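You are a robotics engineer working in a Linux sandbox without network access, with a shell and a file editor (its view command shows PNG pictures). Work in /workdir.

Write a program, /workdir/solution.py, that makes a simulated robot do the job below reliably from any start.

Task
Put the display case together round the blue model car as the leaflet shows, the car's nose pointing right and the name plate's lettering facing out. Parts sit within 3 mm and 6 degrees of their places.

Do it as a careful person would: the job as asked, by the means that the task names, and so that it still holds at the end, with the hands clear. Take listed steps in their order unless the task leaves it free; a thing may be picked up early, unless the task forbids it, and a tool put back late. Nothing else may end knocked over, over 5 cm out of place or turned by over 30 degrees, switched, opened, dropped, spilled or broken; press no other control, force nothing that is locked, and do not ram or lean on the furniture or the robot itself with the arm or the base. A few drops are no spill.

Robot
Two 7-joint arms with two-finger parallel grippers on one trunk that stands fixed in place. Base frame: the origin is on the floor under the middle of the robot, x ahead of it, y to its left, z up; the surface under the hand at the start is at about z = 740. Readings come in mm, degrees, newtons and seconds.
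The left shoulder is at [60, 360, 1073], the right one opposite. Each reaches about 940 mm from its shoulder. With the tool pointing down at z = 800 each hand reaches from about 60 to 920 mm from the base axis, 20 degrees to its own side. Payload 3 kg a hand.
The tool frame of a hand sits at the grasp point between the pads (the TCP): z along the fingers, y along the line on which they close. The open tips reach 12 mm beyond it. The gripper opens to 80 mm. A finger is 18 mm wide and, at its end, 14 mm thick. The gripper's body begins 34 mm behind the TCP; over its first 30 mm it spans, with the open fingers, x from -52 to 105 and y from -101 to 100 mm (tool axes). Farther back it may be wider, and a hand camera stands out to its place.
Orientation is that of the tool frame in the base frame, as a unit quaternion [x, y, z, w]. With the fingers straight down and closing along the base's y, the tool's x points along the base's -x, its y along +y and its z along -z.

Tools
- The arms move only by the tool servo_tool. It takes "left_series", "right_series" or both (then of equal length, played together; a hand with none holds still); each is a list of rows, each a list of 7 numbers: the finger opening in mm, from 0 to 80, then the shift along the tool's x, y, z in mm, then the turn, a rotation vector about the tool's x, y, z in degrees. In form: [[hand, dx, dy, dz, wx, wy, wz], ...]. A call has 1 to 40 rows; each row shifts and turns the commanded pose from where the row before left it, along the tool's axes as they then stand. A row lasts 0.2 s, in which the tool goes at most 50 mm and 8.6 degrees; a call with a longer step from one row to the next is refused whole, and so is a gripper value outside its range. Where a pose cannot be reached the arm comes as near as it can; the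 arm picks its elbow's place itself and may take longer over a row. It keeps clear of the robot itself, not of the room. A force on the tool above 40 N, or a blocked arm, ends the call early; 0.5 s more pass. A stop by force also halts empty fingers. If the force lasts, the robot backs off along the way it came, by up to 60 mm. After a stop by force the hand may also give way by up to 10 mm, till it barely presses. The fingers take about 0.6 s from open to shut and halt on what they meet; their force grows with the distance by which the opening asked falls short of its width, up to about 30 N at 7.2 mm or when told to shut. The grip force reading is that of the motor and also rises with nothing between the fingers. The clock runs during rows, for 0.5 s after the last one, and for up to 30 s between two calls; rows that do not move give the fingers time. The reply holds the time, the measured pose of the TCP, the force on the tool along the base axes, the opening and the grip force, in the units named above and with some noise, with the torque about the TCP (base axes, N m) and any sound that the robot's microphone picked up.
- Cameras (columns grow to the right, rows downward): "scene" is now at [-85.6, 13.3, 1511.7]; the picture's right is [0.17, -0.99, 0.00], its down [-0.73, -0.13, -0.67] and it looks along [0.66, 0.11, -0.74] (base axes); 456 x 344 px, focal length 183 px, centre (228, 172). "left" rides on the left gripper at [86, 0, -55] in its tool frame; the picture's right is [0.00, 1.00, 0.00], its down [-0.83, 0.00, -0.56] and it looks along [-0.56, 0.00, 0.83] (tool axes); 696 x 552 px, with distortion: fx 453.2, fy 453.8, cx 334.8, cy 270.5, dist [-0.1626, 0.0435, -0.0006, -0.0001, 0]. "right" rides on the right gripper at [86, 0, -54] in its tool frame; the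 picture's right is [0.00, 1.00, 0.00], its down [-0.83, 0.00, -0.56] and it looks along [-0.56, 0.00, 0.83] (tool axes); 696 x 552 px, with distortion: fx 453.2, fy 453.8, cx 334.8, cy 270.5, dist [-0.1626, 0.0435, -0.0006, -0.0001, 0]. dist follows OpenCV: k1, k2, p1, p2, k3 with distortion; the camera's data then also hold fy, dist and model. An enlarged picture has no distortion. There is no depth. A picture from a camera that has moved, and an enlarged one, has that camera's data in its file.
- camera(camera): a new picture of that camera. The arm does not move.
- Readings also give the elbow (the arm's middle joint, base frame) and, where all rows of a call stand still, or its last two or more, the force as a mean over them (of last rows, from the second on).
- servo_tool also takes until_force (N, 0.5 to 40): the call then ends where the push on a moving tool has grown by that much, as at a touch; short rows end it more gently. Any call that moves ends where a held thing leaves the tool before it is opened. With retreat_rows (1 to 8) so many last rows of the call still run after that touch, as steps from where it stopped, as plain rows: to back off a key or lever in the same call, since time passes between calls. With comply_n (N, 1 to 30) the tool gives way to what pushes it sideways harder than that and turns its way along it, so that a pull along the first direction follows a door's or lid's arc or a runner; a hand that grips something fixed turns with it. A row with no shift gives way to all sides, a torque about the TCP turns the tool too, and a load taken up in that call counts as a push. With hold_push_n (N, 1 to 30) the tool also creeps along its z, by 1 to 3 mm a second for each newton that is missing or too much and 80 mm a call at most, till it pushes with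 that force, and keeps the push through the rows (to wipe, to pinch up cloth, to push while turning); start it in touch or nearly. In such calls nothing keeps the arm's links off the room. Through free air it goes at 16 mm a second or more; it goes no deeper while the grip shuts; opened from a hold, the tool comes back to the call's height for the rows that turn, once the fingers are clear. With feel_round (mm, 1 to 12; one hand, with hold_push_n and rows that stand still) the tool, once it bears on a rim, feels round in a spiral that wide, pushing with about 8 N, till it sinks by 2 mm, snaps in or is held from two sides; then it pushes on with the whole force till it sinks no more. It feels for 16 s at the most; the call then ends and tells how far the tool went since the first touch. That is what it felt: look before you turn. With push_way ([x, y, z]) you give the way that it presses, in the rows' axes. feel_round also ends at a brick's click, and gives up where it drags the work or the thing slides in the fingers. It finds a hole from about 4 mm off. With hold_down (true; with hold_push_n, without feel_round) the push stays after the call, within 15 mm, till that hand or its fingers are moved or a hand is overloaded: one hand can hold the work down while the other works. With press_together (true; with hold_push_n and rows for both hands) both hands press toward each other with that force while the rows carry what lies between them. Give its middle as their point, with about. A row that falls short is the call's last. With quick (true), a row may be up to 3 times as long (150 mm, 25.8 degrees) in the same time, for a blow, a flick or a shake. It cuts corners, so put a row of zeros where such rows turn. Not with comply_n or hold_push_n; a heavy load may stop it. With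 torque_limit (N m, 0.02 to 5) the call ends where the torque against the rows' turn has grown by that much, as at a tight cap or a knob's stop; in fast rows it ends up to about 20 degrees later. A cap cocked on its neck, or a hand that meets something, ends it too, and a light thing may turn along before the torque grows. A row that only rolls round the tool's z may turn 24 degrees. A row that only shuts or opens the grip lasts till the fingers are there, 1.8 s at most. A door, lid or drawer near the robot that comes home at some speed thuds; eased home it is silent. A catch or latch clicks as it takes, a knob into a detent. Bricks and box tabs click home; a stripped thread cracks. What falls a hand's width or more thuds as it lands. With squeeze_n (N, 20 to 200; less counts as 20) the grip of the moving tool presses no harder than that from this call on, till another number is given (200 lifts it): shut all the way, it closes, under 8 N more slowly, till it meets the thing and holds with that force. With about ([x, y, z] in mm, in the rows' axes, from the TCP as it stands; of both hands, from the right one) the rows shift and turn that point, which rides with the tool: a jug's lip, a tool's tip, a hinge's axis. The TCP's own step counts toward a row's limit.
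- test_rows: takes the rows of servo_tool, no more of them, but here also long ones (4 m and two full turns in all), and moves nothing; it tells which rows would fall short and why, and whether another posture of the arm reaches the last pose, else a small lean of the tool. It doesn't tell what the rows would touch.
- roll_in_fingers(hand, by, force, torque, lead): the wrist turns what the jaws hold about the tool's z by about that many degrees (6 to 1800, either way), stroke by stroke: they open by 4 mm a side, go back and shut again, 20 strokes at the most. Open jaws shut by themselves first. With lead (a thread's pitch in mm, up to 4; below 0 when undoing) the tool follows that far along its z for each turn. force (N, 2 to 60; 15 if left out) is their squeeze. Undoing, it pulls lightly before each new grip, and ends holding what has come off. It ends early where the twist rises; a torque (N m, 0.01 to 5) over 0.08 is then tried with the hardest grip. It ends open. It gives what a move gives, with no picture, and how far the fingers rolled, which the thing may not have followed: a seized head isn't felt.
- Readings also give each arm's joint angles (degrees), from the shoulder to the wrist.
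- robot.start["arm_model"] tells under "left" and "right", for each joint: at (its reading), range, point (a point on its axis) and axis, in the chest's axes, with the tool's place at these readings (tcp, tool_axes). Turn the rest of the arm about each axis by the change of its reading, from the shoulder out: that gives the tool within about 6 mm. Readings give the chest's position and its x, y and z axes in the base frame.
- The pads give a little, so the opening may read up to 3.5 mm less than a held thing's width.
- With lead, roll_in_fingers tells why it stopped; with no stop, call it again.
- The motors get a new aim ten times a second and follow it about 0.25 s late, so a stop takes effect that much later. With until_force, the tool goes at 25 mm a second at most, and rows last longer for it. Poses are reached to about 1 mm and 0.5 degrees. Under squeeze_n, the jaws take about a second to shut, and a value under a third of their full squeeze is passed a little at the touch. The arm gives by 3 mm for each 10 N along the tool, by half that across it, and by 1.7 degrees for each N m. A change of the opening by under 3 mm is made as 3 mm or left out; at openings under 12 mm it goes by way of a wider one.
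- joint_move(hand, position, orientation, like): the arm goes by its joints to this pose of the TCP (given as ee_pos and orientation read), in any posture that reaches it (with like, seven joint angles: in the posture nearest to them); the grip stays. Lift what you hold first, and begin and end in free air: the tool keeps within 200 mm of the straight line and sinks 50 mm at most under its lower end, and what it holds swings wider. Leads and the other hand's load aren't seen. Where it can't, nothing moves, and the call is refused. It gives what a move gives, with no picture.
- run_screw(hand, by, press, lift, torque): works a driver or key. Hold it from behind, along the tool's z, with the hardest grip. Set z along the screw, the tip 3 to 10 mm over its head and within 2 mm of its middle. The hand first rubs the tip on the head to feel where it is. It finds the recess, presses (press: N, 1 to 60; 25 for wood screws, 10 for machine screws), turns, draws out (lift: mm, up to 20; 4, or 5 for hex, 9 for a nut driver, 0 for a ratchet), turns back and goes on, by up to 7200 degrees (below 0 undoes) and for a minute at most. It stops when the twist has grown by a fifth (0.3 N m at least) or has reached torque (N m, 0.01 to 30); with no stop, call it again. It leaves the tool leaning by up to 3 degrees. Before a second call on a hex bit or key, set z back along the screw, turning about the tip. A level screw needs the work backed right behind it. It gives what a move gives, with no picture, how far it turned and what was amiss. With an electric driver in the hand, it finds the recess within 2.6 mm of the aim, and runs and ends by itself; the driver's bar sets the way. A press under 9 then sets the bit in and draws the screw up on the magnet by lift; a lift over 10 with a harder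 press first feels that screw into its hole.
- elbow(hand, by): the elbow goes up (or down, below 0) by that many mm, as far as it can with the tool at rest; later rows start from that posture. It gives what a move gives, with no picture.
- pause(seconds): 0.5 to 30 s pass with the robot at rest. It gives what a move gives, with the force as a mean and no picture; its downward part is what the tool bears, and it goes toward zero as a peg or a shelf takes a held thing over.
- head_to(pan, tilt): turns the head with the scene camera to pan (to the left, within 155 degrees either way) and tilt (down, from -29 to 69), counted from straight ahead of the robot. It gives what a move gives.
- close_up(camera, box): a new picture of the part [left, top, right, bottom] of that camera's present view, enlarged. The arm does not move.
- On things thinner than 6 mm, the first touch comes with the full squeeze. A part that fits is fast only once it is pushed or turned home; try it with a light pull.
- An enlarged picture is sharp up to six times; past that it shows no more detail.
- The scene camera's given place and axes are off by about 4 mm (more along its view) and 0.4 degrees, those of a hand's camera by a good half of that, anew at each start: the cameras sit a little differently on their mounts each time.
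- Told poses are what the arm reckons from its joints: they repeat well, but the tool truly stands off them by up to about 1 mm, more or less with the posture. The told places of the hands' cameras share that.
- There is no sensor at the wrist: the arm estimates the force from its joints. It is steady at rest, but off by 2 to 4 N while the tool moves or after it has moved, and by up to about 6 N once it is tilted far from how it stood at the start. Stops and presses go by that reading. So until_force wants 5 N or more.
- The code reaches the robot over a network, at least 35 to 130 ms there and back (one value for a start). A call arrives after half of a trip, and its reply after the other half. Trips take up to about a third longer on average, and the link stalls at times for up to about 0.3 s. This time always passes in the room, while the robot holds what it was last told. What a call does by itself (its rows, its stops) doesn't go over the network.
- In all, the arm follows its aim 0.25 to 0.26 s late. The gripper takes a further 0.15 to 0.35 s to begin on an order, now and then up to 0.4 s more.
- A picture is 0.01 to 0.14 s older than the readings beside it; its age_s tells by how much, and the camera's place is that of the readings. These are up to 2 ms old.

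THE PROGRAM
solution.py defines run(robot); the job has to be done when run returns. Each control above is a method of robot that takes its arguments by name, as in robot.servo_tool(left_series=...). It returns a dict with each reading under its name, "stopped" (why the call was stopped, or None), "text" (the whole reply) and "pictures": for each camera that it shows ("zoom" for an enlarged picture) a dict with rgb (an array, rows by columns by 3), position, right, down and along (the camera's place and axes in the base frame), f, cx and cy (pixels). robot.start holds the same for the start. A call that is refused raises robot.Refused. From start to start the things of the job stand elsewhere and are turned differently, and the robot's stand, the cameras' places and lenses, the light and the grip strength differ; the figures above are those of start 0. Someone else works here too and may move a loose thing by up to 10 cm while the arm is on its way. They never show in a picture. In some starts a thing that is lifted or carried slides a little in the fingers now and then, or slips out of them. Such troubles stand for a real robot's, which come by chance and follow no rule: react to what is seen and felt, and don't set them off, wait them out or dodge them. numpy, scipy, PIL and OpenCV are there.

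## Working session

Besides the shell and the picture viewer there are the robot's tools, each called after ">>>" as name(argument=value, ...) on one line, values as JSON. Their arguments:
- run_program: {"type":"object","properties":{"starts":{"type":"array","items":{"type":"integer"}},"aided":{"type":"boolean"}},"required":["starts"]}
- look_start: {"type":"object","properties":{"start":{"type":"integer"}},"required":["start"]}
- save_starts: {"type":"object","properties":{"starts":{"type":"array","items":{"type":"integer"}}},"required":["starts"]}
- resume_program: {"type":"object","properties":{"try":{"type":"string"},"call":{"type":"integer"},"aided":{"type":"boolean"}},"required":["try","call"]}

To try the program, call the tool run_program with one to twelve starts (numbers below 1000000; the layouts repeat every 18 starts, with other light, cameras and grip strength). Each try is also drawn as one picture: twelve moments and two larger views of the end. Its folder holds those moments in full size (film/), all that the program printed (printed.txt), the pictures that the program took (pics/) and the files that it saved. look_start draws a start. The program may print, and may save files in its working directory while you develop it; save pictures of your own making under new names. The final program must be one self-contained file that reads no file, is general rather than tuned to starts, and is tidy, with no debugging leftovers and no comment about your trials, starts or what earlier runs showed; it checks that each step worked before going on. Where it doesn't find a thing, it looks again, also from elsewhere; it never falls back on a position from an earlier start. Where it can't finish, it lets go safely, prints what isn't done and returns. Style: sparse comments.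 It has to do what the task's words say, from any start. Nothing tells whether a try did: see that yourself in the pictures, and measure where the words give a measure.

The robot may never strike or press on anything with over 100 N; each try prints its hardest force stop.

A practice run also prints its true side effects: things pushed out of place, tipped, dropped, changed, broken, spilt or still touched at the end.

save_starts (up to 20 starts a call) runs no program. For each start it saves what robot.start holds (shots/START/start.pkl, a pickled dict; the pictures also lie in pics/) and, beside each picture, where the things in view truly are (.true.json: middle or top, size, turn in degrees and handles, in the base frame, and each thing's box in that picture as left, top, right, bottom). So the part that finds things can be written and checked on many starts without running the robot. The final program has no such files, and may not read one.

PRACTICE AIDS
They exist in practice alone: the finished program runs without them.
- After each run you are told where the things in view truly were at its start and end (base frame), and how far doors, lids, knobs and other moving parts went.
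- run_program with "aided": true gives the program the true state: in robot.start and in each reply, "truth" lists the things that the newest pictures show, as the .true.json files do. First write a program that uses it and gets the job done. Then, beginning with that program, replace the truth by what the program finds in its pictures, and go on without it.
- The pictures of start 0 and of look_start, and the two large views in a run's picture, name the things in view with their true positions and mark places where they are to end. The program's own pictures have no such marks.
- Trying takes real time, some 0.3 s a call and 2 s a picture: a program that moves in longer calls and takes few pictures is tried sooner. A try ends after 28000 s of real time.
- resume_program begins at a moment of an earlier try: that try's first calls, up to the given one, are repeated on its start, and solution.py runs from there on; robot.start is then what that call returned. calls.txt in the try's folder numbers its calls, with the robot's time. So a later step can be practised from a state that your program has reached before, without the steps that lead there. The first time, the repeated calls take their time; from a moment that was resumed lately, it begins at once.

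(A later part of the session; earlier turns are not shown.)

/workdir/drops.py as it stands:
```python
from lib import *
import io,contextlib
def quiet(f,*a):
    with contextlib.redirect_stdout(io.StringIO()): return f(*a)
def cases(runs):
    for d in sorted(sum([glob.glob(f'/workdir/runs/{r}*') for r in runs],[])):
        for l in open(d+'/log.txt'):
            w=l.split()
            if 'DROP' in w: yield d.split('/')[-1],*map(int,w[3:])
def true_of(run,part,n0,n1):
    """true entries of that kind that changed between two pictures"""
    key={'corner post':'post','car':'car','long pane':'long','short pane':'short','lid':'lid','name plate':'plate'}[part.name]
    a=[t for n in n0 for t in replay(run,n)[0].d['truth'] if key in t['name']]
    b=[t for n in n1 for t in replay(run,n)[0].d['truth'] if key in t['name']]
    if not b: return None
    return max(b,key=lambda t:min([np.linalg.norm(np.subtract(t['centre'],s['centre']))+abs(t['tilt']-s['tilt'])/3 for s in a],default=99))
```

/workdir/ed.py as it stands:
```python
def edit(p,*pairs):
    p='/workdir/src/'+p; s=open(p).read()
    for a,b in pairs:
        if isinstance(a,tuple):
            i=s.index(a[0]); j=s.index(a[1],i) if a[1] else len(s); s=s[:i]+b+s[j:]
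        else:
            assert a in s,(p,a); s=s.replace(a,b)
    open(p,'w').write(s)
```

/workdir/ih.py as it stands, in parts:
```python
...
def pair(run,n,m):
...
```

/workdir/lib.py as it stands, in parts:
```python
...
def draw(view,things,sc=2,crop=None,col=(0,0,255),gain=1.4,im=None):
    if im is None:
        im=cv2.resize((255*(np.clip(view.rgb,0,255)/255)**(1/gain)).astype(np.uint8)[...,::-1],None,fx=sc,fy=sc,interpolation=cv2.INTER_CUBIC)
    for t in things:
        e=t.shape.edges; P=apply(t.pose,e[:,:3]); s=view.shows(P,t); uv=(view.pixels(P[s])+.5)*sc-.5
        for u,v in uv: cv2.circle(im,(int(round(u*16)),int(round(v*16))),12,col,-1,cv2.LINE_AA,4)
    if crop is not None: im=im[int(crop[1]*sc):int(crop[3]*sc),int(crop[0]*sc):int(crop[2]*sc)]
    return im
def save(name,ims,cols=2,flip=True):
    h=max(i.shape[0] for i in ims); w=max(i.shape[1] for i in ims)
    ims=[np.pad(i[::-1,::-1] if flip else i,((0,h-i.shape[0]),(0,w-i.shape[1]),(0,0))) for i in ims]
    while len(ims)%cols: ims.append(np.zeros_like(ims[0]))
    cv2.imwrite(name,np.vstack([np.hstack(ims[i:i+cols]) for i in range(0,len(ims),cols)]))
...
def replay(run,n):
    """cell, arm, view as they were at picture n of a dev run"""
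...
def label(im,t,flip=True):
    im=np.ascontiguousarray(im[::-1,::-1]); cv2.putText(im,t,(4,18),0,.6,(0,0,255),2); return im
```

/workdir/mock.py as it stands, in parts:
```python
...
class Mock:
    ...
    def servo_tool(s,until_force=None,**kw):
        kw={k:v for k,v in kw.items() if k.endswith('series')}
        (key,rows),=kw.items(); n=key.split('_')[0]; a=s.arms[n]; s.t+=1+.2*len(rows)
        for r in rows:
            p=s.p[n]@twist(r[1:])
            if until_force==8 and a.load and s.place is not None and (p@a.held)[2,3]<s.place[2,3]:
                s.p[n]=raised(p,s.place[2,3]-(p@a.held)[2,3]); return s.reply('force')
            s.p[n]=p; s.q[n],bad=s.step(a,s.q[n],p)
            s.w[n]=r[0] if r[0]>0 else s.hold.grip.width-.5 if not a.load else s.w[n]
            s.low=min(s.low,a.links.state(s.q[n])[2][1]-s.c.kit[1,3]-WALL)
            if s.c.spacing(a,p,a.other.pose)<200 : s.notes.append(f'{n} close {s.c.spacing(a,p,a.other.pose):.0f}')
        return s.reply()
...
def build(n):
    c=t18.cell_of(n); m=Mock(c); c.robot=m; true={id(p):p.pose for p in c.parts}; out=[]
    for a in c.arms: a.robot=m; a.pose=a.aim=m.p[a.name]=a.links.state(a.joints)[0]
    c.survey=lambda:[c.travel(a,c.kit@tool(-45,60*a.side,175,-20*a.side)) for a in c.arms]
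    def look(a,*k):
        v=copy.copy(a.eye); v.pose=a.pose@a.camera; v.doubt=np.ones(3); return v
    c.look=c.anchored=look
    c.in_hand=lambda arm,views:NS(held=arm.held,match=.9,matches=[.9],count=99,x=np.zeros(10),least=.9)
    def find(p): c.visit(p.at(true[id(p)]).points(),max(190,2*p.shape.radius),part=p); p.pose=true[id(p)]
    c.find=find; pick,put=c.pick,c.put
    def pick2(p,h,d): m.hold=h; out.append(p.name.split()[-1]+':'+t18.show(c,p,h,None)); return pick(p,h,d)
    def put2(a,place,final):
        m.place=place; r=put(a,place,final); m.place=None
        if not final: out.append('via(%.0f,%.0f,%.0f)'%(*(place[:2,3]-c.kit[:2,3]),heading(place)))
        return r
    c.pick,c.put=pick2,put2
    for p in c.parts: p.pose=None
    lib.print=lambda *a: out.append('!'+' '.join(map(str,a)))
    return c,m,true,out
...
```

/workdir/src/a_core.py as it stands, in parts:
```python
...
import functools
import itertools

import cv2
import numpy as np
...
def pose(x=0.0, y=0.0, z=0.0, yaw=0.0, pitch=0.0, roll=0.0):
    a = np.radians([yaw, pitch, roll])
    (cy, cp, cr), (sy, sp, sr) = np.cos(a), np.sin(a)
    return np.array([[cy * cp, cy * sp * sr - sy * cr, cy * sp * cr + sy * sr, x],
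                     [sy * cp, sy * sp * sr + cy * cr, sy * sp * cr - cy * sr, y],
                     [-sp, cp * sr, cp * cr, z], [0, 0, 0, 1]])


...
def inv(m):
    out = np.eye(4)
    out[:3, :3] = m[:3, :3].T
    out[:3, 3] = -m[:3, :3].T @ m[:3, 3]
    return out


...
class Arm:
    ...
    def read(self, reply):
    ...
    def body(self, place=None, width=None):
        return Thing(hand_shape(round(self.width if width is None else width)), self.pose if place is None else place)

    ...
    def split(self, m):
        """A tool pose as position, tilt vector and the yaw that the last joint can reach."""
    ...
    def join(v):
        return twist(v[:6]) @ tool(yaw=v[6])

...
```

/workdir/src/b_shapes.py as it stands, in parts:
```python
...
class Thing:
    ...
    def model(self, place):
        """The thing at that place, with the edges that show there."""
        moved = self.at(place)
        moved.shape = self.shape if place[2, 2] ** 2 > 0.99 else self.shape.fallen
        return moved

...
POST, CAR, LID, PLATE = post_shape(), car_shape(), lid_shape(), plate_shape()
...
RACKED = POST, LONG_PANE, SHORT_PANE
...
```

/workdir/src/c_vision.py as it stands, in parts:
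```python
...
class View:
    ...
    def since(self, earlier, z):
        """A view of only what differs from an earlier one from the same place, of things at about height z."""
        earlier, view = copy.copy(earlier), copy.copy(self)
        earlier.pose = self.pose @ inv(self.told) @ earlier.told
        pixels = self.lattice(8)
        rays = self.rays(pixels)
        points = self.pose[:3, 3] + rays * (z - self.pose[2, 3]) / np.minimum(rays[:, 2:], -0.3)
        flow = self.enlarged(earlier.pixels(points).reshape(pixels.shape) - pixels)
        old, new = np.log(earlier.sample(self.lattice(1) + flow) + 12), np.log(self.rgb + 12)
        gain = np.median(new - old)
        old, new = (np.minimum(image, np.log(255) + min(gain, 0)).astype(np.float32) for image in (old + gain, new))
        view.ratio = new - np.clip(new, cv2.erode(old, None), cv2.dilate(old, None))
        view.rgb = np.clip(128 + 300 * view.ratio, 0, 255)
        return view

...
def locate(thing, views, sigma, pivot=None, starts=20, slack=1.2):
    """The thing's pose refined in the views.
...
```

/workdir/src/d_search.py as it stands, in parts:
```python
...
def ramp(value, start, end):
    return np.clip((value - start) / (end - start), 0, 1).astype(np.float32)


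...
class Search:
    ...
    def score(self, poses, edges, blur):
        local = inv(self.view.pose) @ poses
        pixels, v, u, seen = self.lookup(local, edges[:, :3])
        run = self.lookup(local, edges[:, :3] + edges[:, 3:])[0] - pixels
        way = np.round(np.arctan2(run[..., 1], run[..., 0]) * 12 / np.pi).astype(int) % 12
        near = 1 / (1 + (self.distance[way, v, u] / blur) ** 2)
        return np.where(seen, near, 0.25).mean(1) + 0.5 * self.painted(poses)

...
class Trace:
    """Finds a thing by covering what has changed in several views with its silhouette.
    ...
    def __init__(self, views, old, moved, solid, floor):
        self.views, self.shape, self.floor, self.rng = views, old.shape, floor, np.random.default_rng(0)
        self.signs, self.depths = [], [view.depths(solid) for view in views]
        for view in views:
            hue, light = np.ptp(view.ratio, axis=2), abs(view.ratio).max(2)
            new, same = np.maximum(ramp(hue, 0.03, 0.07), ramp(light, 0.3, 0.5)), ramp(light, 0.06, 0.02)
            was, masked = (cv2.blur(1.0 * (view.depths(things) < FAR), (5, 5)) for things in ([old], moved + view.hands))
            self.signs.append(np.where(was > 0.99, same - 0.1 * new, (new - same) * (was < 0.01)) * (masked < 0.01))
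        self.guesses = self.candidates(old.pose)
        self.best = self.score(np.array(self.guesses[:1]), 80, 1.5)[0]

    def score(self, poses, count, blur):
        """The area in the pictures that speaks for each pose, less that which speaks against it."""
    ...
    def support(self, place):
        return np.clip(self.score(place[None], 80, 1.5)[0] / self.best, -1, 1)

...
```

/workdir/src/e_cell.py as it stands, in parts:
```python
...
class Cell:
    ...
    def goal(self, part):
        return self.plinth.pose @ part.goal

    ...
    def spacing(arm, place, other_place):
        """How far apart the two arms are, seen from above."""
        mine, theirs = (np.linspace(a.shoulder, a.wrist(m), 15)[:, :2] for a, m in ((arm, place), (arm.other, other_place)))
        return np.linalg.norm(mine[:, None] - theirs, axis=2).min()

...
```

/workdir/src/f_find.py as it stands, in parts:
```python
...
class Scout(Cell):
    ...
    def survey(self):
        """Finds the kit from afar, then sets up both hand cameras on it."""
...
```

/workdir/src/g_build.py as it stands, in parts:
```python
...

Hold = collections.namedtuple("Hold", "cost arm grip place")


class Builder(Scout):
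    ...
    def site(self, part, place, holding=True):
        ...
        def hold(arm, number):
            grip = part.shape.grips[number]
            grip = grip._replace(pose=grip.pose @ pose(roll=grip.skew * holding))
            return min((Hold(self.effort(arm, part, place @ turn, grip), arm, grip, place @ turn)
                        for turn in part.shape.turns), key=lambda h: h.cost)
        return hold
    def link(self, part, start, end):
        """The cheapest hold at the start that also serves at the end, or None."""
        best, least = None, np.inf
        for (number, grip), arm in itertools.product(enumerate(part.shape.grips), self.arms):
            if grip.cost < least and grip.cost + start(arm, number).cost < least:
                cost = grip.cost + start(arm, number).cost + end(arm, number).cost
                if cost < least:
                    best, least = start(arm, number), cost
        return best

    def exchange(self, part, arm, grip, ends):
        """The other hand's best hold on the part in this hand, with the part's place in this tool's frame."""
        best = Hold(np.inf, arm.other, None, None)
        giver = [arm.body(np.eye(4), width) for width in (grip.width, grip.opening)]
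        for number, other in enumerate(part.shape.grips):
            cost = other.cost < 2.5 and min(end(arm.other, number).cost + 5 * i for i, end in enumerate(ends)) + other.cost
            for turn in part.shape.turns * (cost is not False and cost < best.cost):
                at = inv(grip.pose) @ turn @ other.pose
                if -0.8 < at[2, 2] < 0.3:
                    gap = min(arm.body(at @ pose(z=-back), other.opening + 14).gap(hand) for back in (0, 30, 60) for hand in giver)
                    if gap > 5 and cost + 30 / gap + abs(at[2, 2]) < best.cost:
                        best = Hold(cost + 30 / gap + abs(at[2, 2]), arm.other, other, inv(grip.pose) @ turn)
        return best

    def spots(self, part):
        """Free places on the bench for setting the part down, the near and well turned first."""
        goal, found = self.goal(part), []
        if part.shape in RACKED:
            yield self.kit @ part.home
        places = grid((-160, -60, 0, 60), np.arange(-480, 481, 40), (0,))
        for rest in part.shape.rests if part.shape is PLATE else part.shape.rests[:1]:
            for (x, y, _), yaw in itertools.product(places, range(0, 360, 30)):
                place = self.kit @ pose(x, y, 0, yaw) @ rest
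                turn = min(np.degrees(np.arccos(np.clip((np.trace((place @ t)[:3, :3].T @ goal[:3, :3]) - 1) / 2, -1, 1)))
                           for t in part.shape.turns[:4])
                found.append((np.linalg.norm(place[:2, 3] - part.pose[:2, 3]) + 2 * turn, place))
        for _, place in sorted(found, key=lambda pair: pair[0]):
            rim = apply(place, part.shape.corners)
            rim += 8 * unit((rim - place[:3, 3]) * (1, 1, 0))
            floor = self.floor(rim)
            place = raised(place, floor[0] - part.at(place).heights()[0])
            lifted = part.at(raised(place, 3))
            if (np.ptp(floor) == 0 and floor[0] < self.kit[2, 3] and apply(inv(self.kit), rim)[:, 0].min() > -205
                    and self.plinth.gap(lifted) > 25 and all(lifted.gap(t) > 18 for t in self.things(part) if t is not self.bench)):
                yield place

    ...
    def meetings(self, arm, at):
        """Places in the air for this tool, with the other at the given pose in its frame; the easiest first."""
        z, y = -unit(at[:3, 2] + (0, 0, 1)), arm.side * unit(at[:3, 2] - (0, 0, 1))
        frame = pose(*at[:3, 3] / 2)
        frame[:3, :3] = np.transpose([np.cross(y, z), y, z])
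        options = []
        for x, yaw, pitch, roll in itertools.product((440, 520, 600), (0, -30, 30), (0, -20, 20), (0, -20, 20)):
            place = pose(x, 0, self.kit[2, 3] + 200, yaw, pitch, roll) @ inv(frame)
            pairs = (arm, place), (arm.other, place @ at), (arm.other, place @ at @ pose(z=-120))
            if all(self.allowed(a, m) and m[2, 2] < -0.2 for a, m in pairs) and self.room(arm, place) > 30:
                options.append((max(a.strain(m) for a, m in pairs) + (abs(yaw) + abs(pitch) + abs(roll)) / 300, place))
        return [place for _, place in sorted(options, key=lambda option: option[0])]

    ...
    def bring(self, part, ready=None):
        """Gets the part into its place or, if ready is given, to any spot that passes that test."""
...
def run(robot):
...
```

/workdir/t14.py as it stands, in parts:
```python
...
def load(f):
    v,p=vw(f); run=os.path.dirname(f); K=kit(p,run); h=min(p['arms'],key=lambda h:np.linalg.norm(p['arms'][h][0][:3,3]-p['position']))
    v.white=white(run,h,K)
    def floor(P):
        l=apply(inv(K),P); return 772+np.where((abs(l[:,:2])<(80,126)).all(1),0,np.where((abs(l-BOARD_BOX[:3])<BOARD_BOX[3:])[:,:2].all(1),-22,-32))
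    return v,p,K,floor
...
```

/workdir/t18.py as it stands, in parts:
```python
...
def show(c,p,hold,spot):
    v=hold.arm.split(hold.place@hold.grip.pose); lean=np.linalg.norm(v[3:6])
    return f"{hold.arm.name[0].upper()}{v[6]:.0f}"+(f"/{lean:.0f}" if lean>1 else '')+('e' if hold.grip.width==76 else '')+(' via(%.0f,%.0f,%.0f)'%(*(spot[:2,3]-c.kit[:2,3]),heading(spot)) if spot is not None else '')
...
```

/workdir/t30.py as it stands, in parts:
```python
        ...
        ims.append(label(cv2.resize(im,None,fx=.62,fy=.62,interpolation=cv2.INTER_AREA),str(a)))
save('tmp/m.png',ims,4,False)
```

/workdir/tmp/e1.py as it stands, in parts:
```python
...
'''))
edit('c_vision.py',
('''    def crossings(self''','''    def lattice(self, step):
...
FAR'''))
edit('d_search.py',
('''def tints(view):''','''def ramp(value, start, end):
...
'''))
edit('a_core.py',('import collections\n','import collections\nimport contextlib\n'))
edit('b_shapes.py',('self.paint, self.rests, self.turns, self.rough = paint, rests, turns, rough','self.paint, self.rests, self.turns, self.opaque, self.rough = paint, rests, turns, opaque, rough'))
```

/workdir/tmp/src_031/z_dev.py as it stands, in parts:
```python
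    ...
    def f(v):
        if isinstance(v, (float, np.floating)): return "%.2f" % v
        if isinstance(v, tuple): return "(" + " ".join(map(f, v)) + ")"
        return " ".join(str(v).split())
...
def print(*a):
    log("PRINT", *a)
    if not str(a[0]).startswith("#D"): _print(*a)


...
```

```bash
cd /workdir; cat > t31.py <<'E'
from drops import *
out=[]
for i,(run,k,*ns) in enumerate(cases(sys.argv[1].split(','))):
    m=len(ns)//2; views=[]
    for r,a in zip(ns[:m],ns[m:]):
        c0,arm=replay(run,r); b=c0.look(arm); c,arm=replay(run,a); v=quiet(c.anchored,arm)
        views.append(v.since(b,c.kit[2,3]-10))
    part=c.parts[k]; old=c0.parts[k]; t0=time.time()
    if part.shape not in RACKED: continue
    tr=Trace(views,old,[],[c.plinth,c.holders]+[p for p in c.parts if p.pose is not None and p.shape.opaque],c.floor)
    fit=max((locate(part.model(tr.guesses[0]@pose(yaw=r)),views,(2,2,2,3,3,3),starts=10,slack=.7) for r in ((0,30,60) if part.shape is POST else (0,))),key=lambda f:f.match)
    T=true_of(run,part,ns[:m],ns[m:])
    print(i,run[4:],part.name[:7],ns[m:],'err',fit.pose[:3,3]-T['centre'] if T else None,'tilt %.0f/%s'%(np.degrees(np.arccos(fit.pose[2,2])),T and T['tilt']),'m',fit.matches,'%.0f %.2f %.0fs'%(tr.best,tr.support(fit.pose),time.time()-t0))
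    out.append((int(run.split('start')[1]),k,inv(c.kit)@fit.pose))
pickle.dump(out,open('tmp/fallen.pkl','wb'))
E
python3 t31.py 032
python3 - <<'E'
s=open('/workdir/mock.py').read()
s=s.replace("    c.pick,c.put=pick2,put2\n","""    ho=c.hand_over
    def ho2(a,h): m.hold=h; out.append('HANDOVER c%.1f'%h.grip.cost); return ho(a,h)
    c.pick,c.put,c.hand_over=pick2,put2,ho2
    c.trace=lambda p:None
""").replace("s.hold.grip.width-.5 if not a.load else s.w[n]","(s.hold.grip.width-.5 if s.hold else 0) if not a.load else s.w[n]")
s=s.replace("+t18.show(c,p,h,None))","+t18.show(c,p,h,None)+('(c%.1f w%d)'%(h.grip.cost,h.grip.width) if h.grip.cost>1.4 else ''))")
s=s.replace("if s.c.spacing(a,p,a.other.pose)<200 :","if s.c.spacing(a,p,a.other.pose)<170 :")
open('/workdir/mock.py','w').write(s)
E
cat > t32.py <<'E'
from mock import *
import mock
def trial(n,k,place):
    t0=time.time(); c,m,true,out=build(n); c.survey()
    for i,p in enumerate(c.parts):
        p.pose=c.goal(p) if i<k else true[id(p)]; p.seated=i<k
    if k<10: c.parts[10].pose=c.kit@pose(-160,120,-23,-90)
    part=c.parts[k]; true[id(part)]=part.pose=c.kit@place
    nudge=c.nudge
    def n2(p): nudge(p); true[id(p)]=p.last; out.append('NUDGE(%.0f,%.0f)'%tuple(p.last[:2,3]-c.kit[:2,3]))
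    c.nudge=n2
    try: c.bring(part)
    except (Trouble,Failure) as e: out.append('STOP '+str(e))
    print(n,k,np.round(place[:3,3]),'tilt %.0f'%np.degrees(np.arccos(abs(place[2,2]))),part.seated,'cpu %.0f'%(time.time()-t0),' '.join(out)[:260],*sorted(set(m.notes))[:1],flush=True)
if __name__=='__main__':
    for n,k,place in pickle.load(open('tmp/fallen.pkl','rb'))[int(sys.argv[1])::2]: trial(n,k,place)
E
(timeout 500 python3 t32.py 0 > tmp/a.txt 2>&1 &) ; timeout 500 python3 t32.py 1 > tmp/b.txt 2>&1; sleep 5; cat tmp/a.txt tmp/b.txt
```

```text
0 start0 corner  [13, 14] err [-5.85  1.18  0.43] tilt 73/73 m [0.56 0.45] 5329 0.65 3s
1 start0 corner  [19, 20] err [29.96  2.33 30.09] tilt 140/90 m [0.28 0.44] 7062 0.73 3s
2 start0 corner  [25, 26] err [ 0.29  0.36 -0.14] tilt 26/26 m [0.45 0.71] 4361 0.98 4s
3 start0 corner  [31, 32] err [ 0.54 -0.21  0.96] tilt 90/90 m [0.41 0.6 ] 7103 0.99 4s
4 start2 corner  [13, 14] err [ 0.5  -0.11  0.14] tilt 103/77 m [0.62 0.44] 5534 0.98 4s
5 start2 corner  [19, 20] err [-0.23  0.26  0.02] tilt 90/90 m [0.63 0.41] 3570 0.99 4s
6 start2 corner  [25, 26] err [-3.98  3.41  4.24] tilt 92/90 m [0.69 0.54] 4287 0.96 4s
7 start2 corner  [31, 32] err [ 37.26 -92.28  25.14] tilt 4/76 m [0.29 0.08] 3724 0.66 3s
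10 start3 long pa [55, 56] err [-0.64  0.66  0.57] tilt 128/52 m [0.66 0.59] 37037 0.85 4s
11 start3 long pa [61, 62] err [-0.49 -1.8   6.49] tilt 104/101 m [0.47 0.77] 42941 0.95 3s
12 start3 short p [67, 68] err [11.07  1.63  9.09] tilt 107/81 m [0.31 0.3 ] 3885 0.96 3s
13 start3 short p [73, 74] err [-1.23  1.61  0.34] tilt 7/7 m [0.67 0.7 ] 19783 0.87 3s
16 start7 corner  [13, 14] err [-0.97  2.08  1.89] tilt 89/90 m [0.38 0.4 ] 7906 0.84 3s
17 start7 corner  [19, 20] err [-0.79  0.59 -0.25] tilt 21/21 m [0.57 0.42] 4722 0.97 3s
18 start7 corner  [25, 26] err [-0.47  0.9   0.52] tilt 0/0 m [0.39 0.59] 3770 0.93 3s
19 start7 corner  [31, 32] err [ 0.55 -2.86  1.14] tilt 90/90 m [0.45 0.57] 1931 0.42 3s
23 start9 long pa [50, 51] err [ 5.55  3.38 20.37] tilt 92/94 m [0.53 0.61] 37006 0.83 3s
24 start9 long pa [56, 57] err [-1.6   2.93  7.73] tilt 78/90 m [0.33 0.39] 19329 0.55 3s
25 start9 short p [62, 63] err [  1.49 -38.35   2.51] tilt 3/0 m [0.07 0.05] 3406 0.86 4s
26 start9 short p [68, 69] err [-1.64 -0.13  0.9 ] tilt 4/0 m [0.07 0.14] 15756 0.91 3s
Traceback (most recent call last):
  File "/workdir/t32.py", line 16, in <module>
    for n,k,place in pickle.load(open('tmp/fallen.pkl','rb'))[int(sys.argv[1])::2]: trial(n,k,place)
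                                                                                    ~~~~~^^^^^^^^^^^
  File "/workdir/t32.py", line 12, in trial
    try: c.bring(part)
         ~~~~~~~^^^^^^
  File "/workdir/src/g_build.py", line 387, in bring
    plan = self.plan(part, goal, onward)
  File "/workdir/src/g_build.py", line 94, in plan
    hold = self.link(part, start, lambda arm, number: self.exchange(part, arm, part.shape.grips[number], ends))
  File "/workdir/src/g_build.py", line 40, in link
    cost = grip.cost + start(arm, number).cost + end(arm, number).cost
                                                 ~~~^^^^^^^^^^^^^
  File "/workdir/src/g_build.py", line 94, in <lambda>
    hold = self.link(part, start, lambda arm, number: self.exchange(part, arm, part.shape.grips[number], ends))
                                                      ~~~~~~~~~~~~~^^^^^^^^^^^^^^^^^^^^^^^^^^^^^^^^^^^^^^^^^^^
  File "/workdir/src/g_build.py", line 51, in exchange
    for turn in part.shape.turns * (cost is not False and cost < best.cost):
                ~~~~~~~~~~~~~~~~~^~~~~~~~~~~~~~~~~~~~~~~~~~~~~~~~~~~~~~~~~~
TypeError: can't multiply sequence by non-int of type 'numpy.bool'
0 1 [-161.   41.    5.] tilt 40 True cpu 1 post:L-55/40
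Traceback (most recent call last):
  File "/workdir/t32.py", line 16, in <module>
    for n,k,place in pickle.load(open('tmp/fallen.pkl','rb'))[int(sys.argv[1])::2]: trial(n,k,place)
                                                                                    ~~~~~^^^^^^^^^^^
  File "/workdir/t32.py", line 12, in trial
    try: c.bring(part)
         ~~~~~~~^^^^^^
  File "/workdir/src/g_build.py", line 387, in bring
    plan = self.plan(part, goal, onward)
  File "/workdir/src/g_build.py", line 94, in plan
    hold = self.link(part, start, lambda arm, number: self.exchange(part, arm, part.shape.grips[number], ends))
  File "/workdir/src/g_build.py", line 40, in link
    cost = grip.cost + start(arm, number).cost + end(arm, number).cost
                                                 ~~~^^^^^^^^^^^^^
  File "/workdir/src/g_build.py", line 94, in <lambda>
    hold = self.link(part, start, lambda arm, number: self.exchange(part, arm, part.shape.grips[number], ends))
                                                      ~~~~~~~~~~~~~^^^^^^^^^^^^^^^^^^^^^^^^^^^^^^^^^^^^^^^^^^^
  File "/workdir/src/g_build.py", line 51, in exchange
    for turn in part.shape.turns * (cost is not False and cost < best.cost):
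                ~~~~~~~~~~~~~~~~~^~~~~~~~~~~~~~~~~~~~~~~~~~~~~~~~~~~~~~~~~~
TypeError: can't multiply sequence by non-int of type 'numpy.bool'
```

```bash
cd /workdir; cat > tmp/e3.py <<'E'
import sys; sys.path.insert(0,'/workdir')
from ed import edit
edit('g_build.py',
(('''        for number, other in enumerate(part.shape.grips):
            cost = other.cost < 2.5''','''        return best

    def spots'''),
'''        for (number, other), turn in itertools.product(enumerate(part.shape.grips), part.shape.turns):
            place = inv(grip.pose) @ turn
            at = place @ other.pose
            if other.cost < min(2.5, best.cost) and not other.skew and -0.8 < at[2, 2] < 0.3:
                gap = min(arm.body(at @ pose(z=-back), other.opening + 14).gap(hand) for back in (0, 30, 60) for hand in giver)
                if gap > 5:
                    onward = min(end(arm.other, number).cost + 5 * i for i, end in enumerate(ends))
                    best = min(best, Hold(other.cost + onward + 30 / gap + abs(at[2, 2]), arm.other, other, place), key=COST)
'''),
('''"cost arm grip place")
''','''"cost arm grip place")
COST = operator.itemgetter(0)
'''),('key=lambda h: h.cost','key=COST'),('key=lambda pair: pair[0]','key=COST'),('key=lambda option: option[0]','key=COST'))
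edit('a_core.py',('import itertools\n','import itertools\nimport operator\n'))
E
python3 tmp/e3.py
(timeout 550 python3 t32.py 0 > tmp/a.txt 2>&1 &) ; timeout 550 python3 t32.py 1 > tmp/b.txt 2>&1; sleep 5; cat tmp/a.txt tmp/b.txt
cat > t33.py <<'E'
from drops import *
ims=[]
for i,(run,k,*ns) in enumerate(cases(sys.argv[1].split(','))):
    if str(i) not in sys.argv[2:]: continue
    m=len(ns)//2; views=[]
    for r,a in zip(ns[:m],ns[m:]):
        c0,arm=replay(run,r); b=c0.look(arm); c,arm=replay(run,a); v=quiet(c.anchored,arm)
        views.append(v.since(b,c.kit[2,3]-10))
    part=c.parts[k]; old=c0.parts[k]
    tr=Trace(views,old,[],[c.plinth,c.holders]+[p for p in c.parts if p.pose is not None and p.shape.opaque],c.floor)
    for v,sg,n in zip(views,tr.signs,ns[m:]):
        w=copy.copy(v); w.rgb=np.repeat(128+100*sg[...,None],3,2)
        ims+=[label(draw(x,[part.model(tr.guesses[0])],.65,gain=1),f'{i}:{n}') for x in (v,w)]
save('tmp/m.png',ims,4,False)
E
python3 t33.py 032 0 23 24
```

```text
0 0 [122.  75.  -3.] tilt 73 True cpu 6 post:R184/28(c3.9 w14) via(-160,0,-153) post:R90/15(c3.4 w14) !no place to look from !no place to look from
0 2 [175. -61.  29.] tilt 26 True cpu 1 post:L-1/4
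2 0 [123.  84.  -5.] tilt 77 True cpu 1 post:L-215/17(c3.9 w14)
2 2 [ 129. -120.  -11.] tilt 88 False cpu 1 STOP no way to take hold of the corner post
3 5 [ 61. -54.  24.] tilt 52 False cpu 1 STOP no way to take hold of the long pane
3 7 [  52. -184.   -2.] tilt 73 True cpu 3 pane:R39/18(c4.0 w68) HANDOVER c1.7
7 0 [174. 127. -14.] tilt 89 False cpu 1 STOP no way to take hold of the corner post
7 2 [145. -65.  37.] tilt 0 True cpu 1 post:R89
9 5 [  39. -155.   20.] tilt 88 True cpu 6 pane:R1/2(c6.0 w68) HANDOVER c0.0
9 7 [146. 147.  15.] tilt 3 True cpu 1 pane:L0/3
0 1 [-161.   41.    5.] tilt 40 True cpu 1 post:L-55/40
0 3 [109. -86. -14.] tilt 90 True cpu 4 NUDGE(119,-103) post:L69/25(c4.8 w14) HANDOVER c1.0
2 1 [156.  39.   1.] tilt 90 True cpu 1 post:L5/15(c3.2 w14)
2 3 [159.  -7.  20.] tilt 4 True cpu 1 post:L-33/26
3 6 [-122.  -16.  -16.] tilt 76 False cpu 29 NUDGE(-147,-59) NUDGE(-157,-76) NUDGE(-147,-59) NUDGE(-157,-76) NUDGE(-147,-59) NUDGE(-157,-76) NUDGE(-147,-59) NUDGE(-157,-76) NUDGE(-147,-59) NUDGE(-157,-76) NUDGE(-147,-59) NUDGE(-157,-76) NUDGE(-147,-59) NUDGE(-157,-76) NUDGE(-147,-59) STOP the long pane c
3 8 [ 21. 120.  35.] tilt 7 True cpu 1 pane:L5/7
7 1 [171.  40.  29.] tilt 21 True cpu 1 post:L-2/21
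7 3 [  5. -94.   8.] tilt 90 True cpu 3 NUDGE(-21,-109) post:L-0(c3.9 w14)
9 6 [  17. -173.   12.] tilt 78 True cpu 4 pane:R86/18(c4.0 w68) HANDOVER c1.5
9 8 [146. 185.  13.] tilt 4 True cpu 1 pane:L-1/4
```

View /workdir/tmp/m.png

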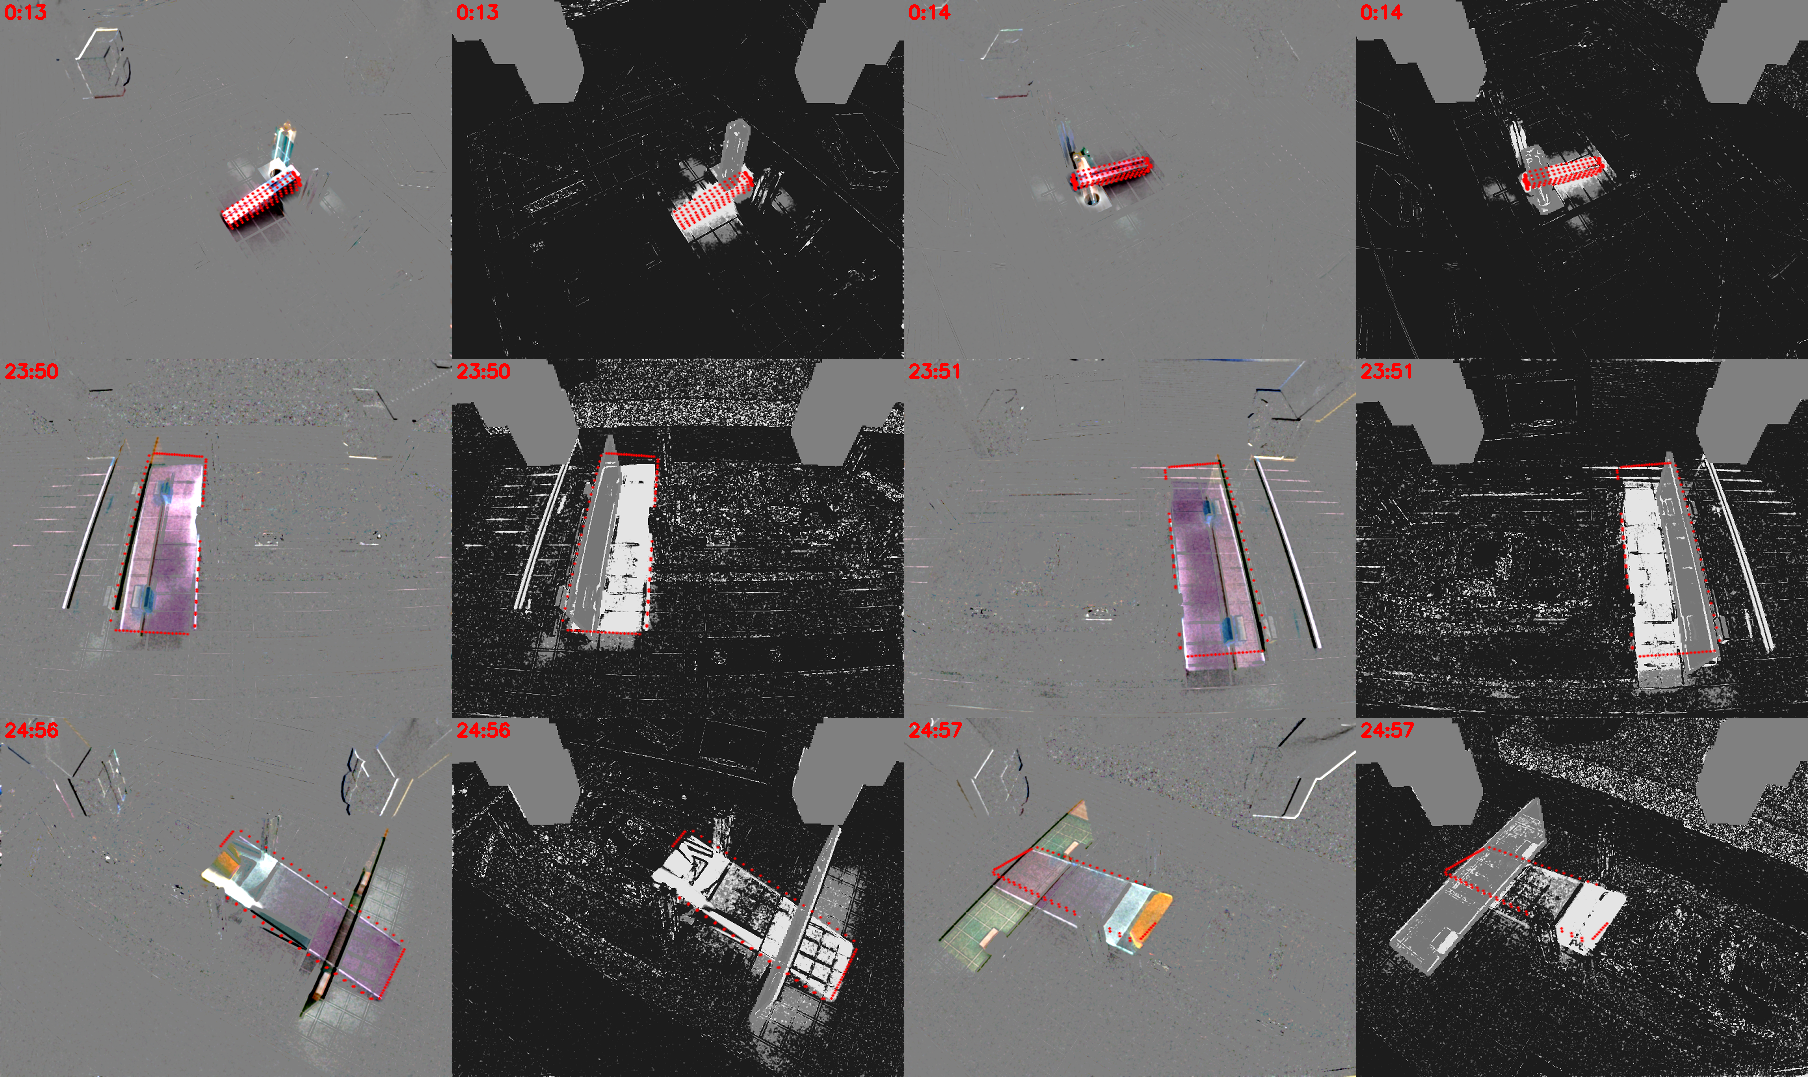

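```bash
cd /workdir; cat > tmp/e4.py <<'E'
import sys; sys.path.insert(0,'/workdir')
from ed import edit
edit('c_vision.py',
('''        view.ratio = new - np.clip(new, cv2.erode(old, None), cv2.dilate(old, None))
''','''        low, high = cv2.erode(old, None), cv2.dilate(old, None)
        view.ratio, view.leeway = new - np.clip(new, low, high), (high - low).min(2)
'''))
edit('d_search.py',
('''            new, same = np.maximum(ramp(hue, 0.03, 0.07), ramp(light, 0.3, 0.5)), ramp(light, 0.06, 0.02)
''','''            new = np.maximum(ramp(hue - 0.3 * light, 0.015, 0.05), ramp(view.ratio.max(2), 0.3, 0.5))
            same = ramp(light, 0.05, 0.02) * ramp(view.leeway, 0.16, 0.06)
'''))
E
python3 tmp/e4.py
cat > tmp/q.py <<'E'
import sys; sys.path.insert(0,'/workdir')
from drops import *
run,k,*ns=list(cases(['032']))[23]; views=[]
for r,a in zip(ns[:2],ns[2:]):
    c0,arm=replay(run,r); b=c0.look(arm); c,arm=replay(run,a); v=quiet(c.anchored,arm); views.append(v.since(b,c.kit[2,3]-10))
tr=Trace(views,c0.parts[k],[],[c.plinth,c.holders]+[p for p in c.parts if p.pose is not None and p.shape.opaque],c.floor)
print(tr.best,[g[:3,3] for g in tr.guesses])
for r in (86,94): print([tr.support(pose(490,-143,771+dz,2,0,r)) for dz in (-5,0,5,10,20)],tr.score(pose(490,-143,771,2,0,r)[None],80,1.5))
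E
python3 tmp/q.py; python3 t31.py 032
```

```text
33648.78064039981 [array([ 490.34, -142.5 ,  779.59])]
[np.float64(0.7920794119616544), np.float64(0.8939729036181515), np.float64(0.9323001403504548), np.float64(0.8875444225198025), np.float64(0.7543406296760349)] [30081.1]
[np.float64(0.8827617950725856), np.float64(0.90741945169646), np.float64(0.9093860629947542), np.float64(0.8578512966539491), np.float64(0.7276604987013936)] [30533.56]
0 start0 corner  [13, 14] err [-0.57  1.54  2.41] tilt 73/73 m [0.61 0.4 ] 4627 0.84 4s
1 start0 corner  [19, 20] err [ 3.27 -2.54  5.65] tilt 95/90 m [0.44 0.55] 4700 0.88 3s
2 start0 corner  [25, 26] err [-0.36  0.93  0.65] tilt 27/26 m [0.44 0.64] 3297 0.95 3s
3 start0 corner  [31, 32] err [ 0.33 -0.24  1.21] tilt 90/90 m [0.44 0.64] 6353 0.91 3s
4 start2 corner  [13, 14] err [-0.58 -0.48  2.29] tilt 103/77 m [0.49 0.38] 4762 0.91 3s
5 start2 corner  [19, 20] err [-0.31  0.29  0.16] tilt 90/90 m [0.63 0.43] 3190 0.97 4s
6 start2 corner  [25, 26] err [ 0.16 -0.14 -0.35] tilt 90/90 m [0.74 0.6 ] 3302 0.91 4s
7 start2 corner  [31, 32] err [ 33.86 -95.61  27.38] tilt 2/76 m [0.18 0.13] 1271 0.92 3s
10 start3 long pa [55, 56] err [-0.58  0.81  0.72] tilt 52/52 m [0.67 0.57] 38422 0.86 3s
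11 start3 long pa [61, 62] err [-0.16 -1.42  5.38] tilt 102/101 m [0.44 0.85] 43330 0.96 3s
12 start3 short p [67, 68] err [-13.06  53.05  45.44] tilt 91/81 m [0.44 0.46] 6030 0.81 3s
13 start3 short p [73, 74] err [-0.93  1.75  0.72] tilt 173/7 m [0.68 0.7 ] 20930 0.90 4s
16 start7 corner  [13, 14] err [-1.57  0.82  1.68] tilt 91/90 m [0.41 0.39] 7445 0.90 3s
17 start7 corner  [19, 20] err [-0.64  1.32 -0.44] tilt 21/21 m [0.49 0.43] 3423 0.94 3s
18 start7 corner  [25, 26] err [-0.51  1.29  0.85] tilt 0/0 m [0.39 0.61] 2788 0.95 3s
19 start7 corner  [31, 32] err [ 0.16  1.13 10.14] tilt 91/90 m [0.4  0.38] 1425 0.71 3s
23 start9 long pa [50, 51] err [0.   0.8  6.13] tilt 86/94 m [0.61 0.68] 33649 0.94 3s
24 start9 long pa [56, 57] err [-0.36 -0.42  0.8 ] tilt 90/90 m [0.62 0.82] 20816 0.56 3s
25 start9 short p [62, 63] err [  0.26 -38.55   3.58] tilt 3/0 m [0.08 0.05] 1977 0.91 3s
26 start9 short p [68, 69] err [-0.01  1.09  0.57] tilt 1/0 m [0.1  0.13] 11496 0.93 3s
```

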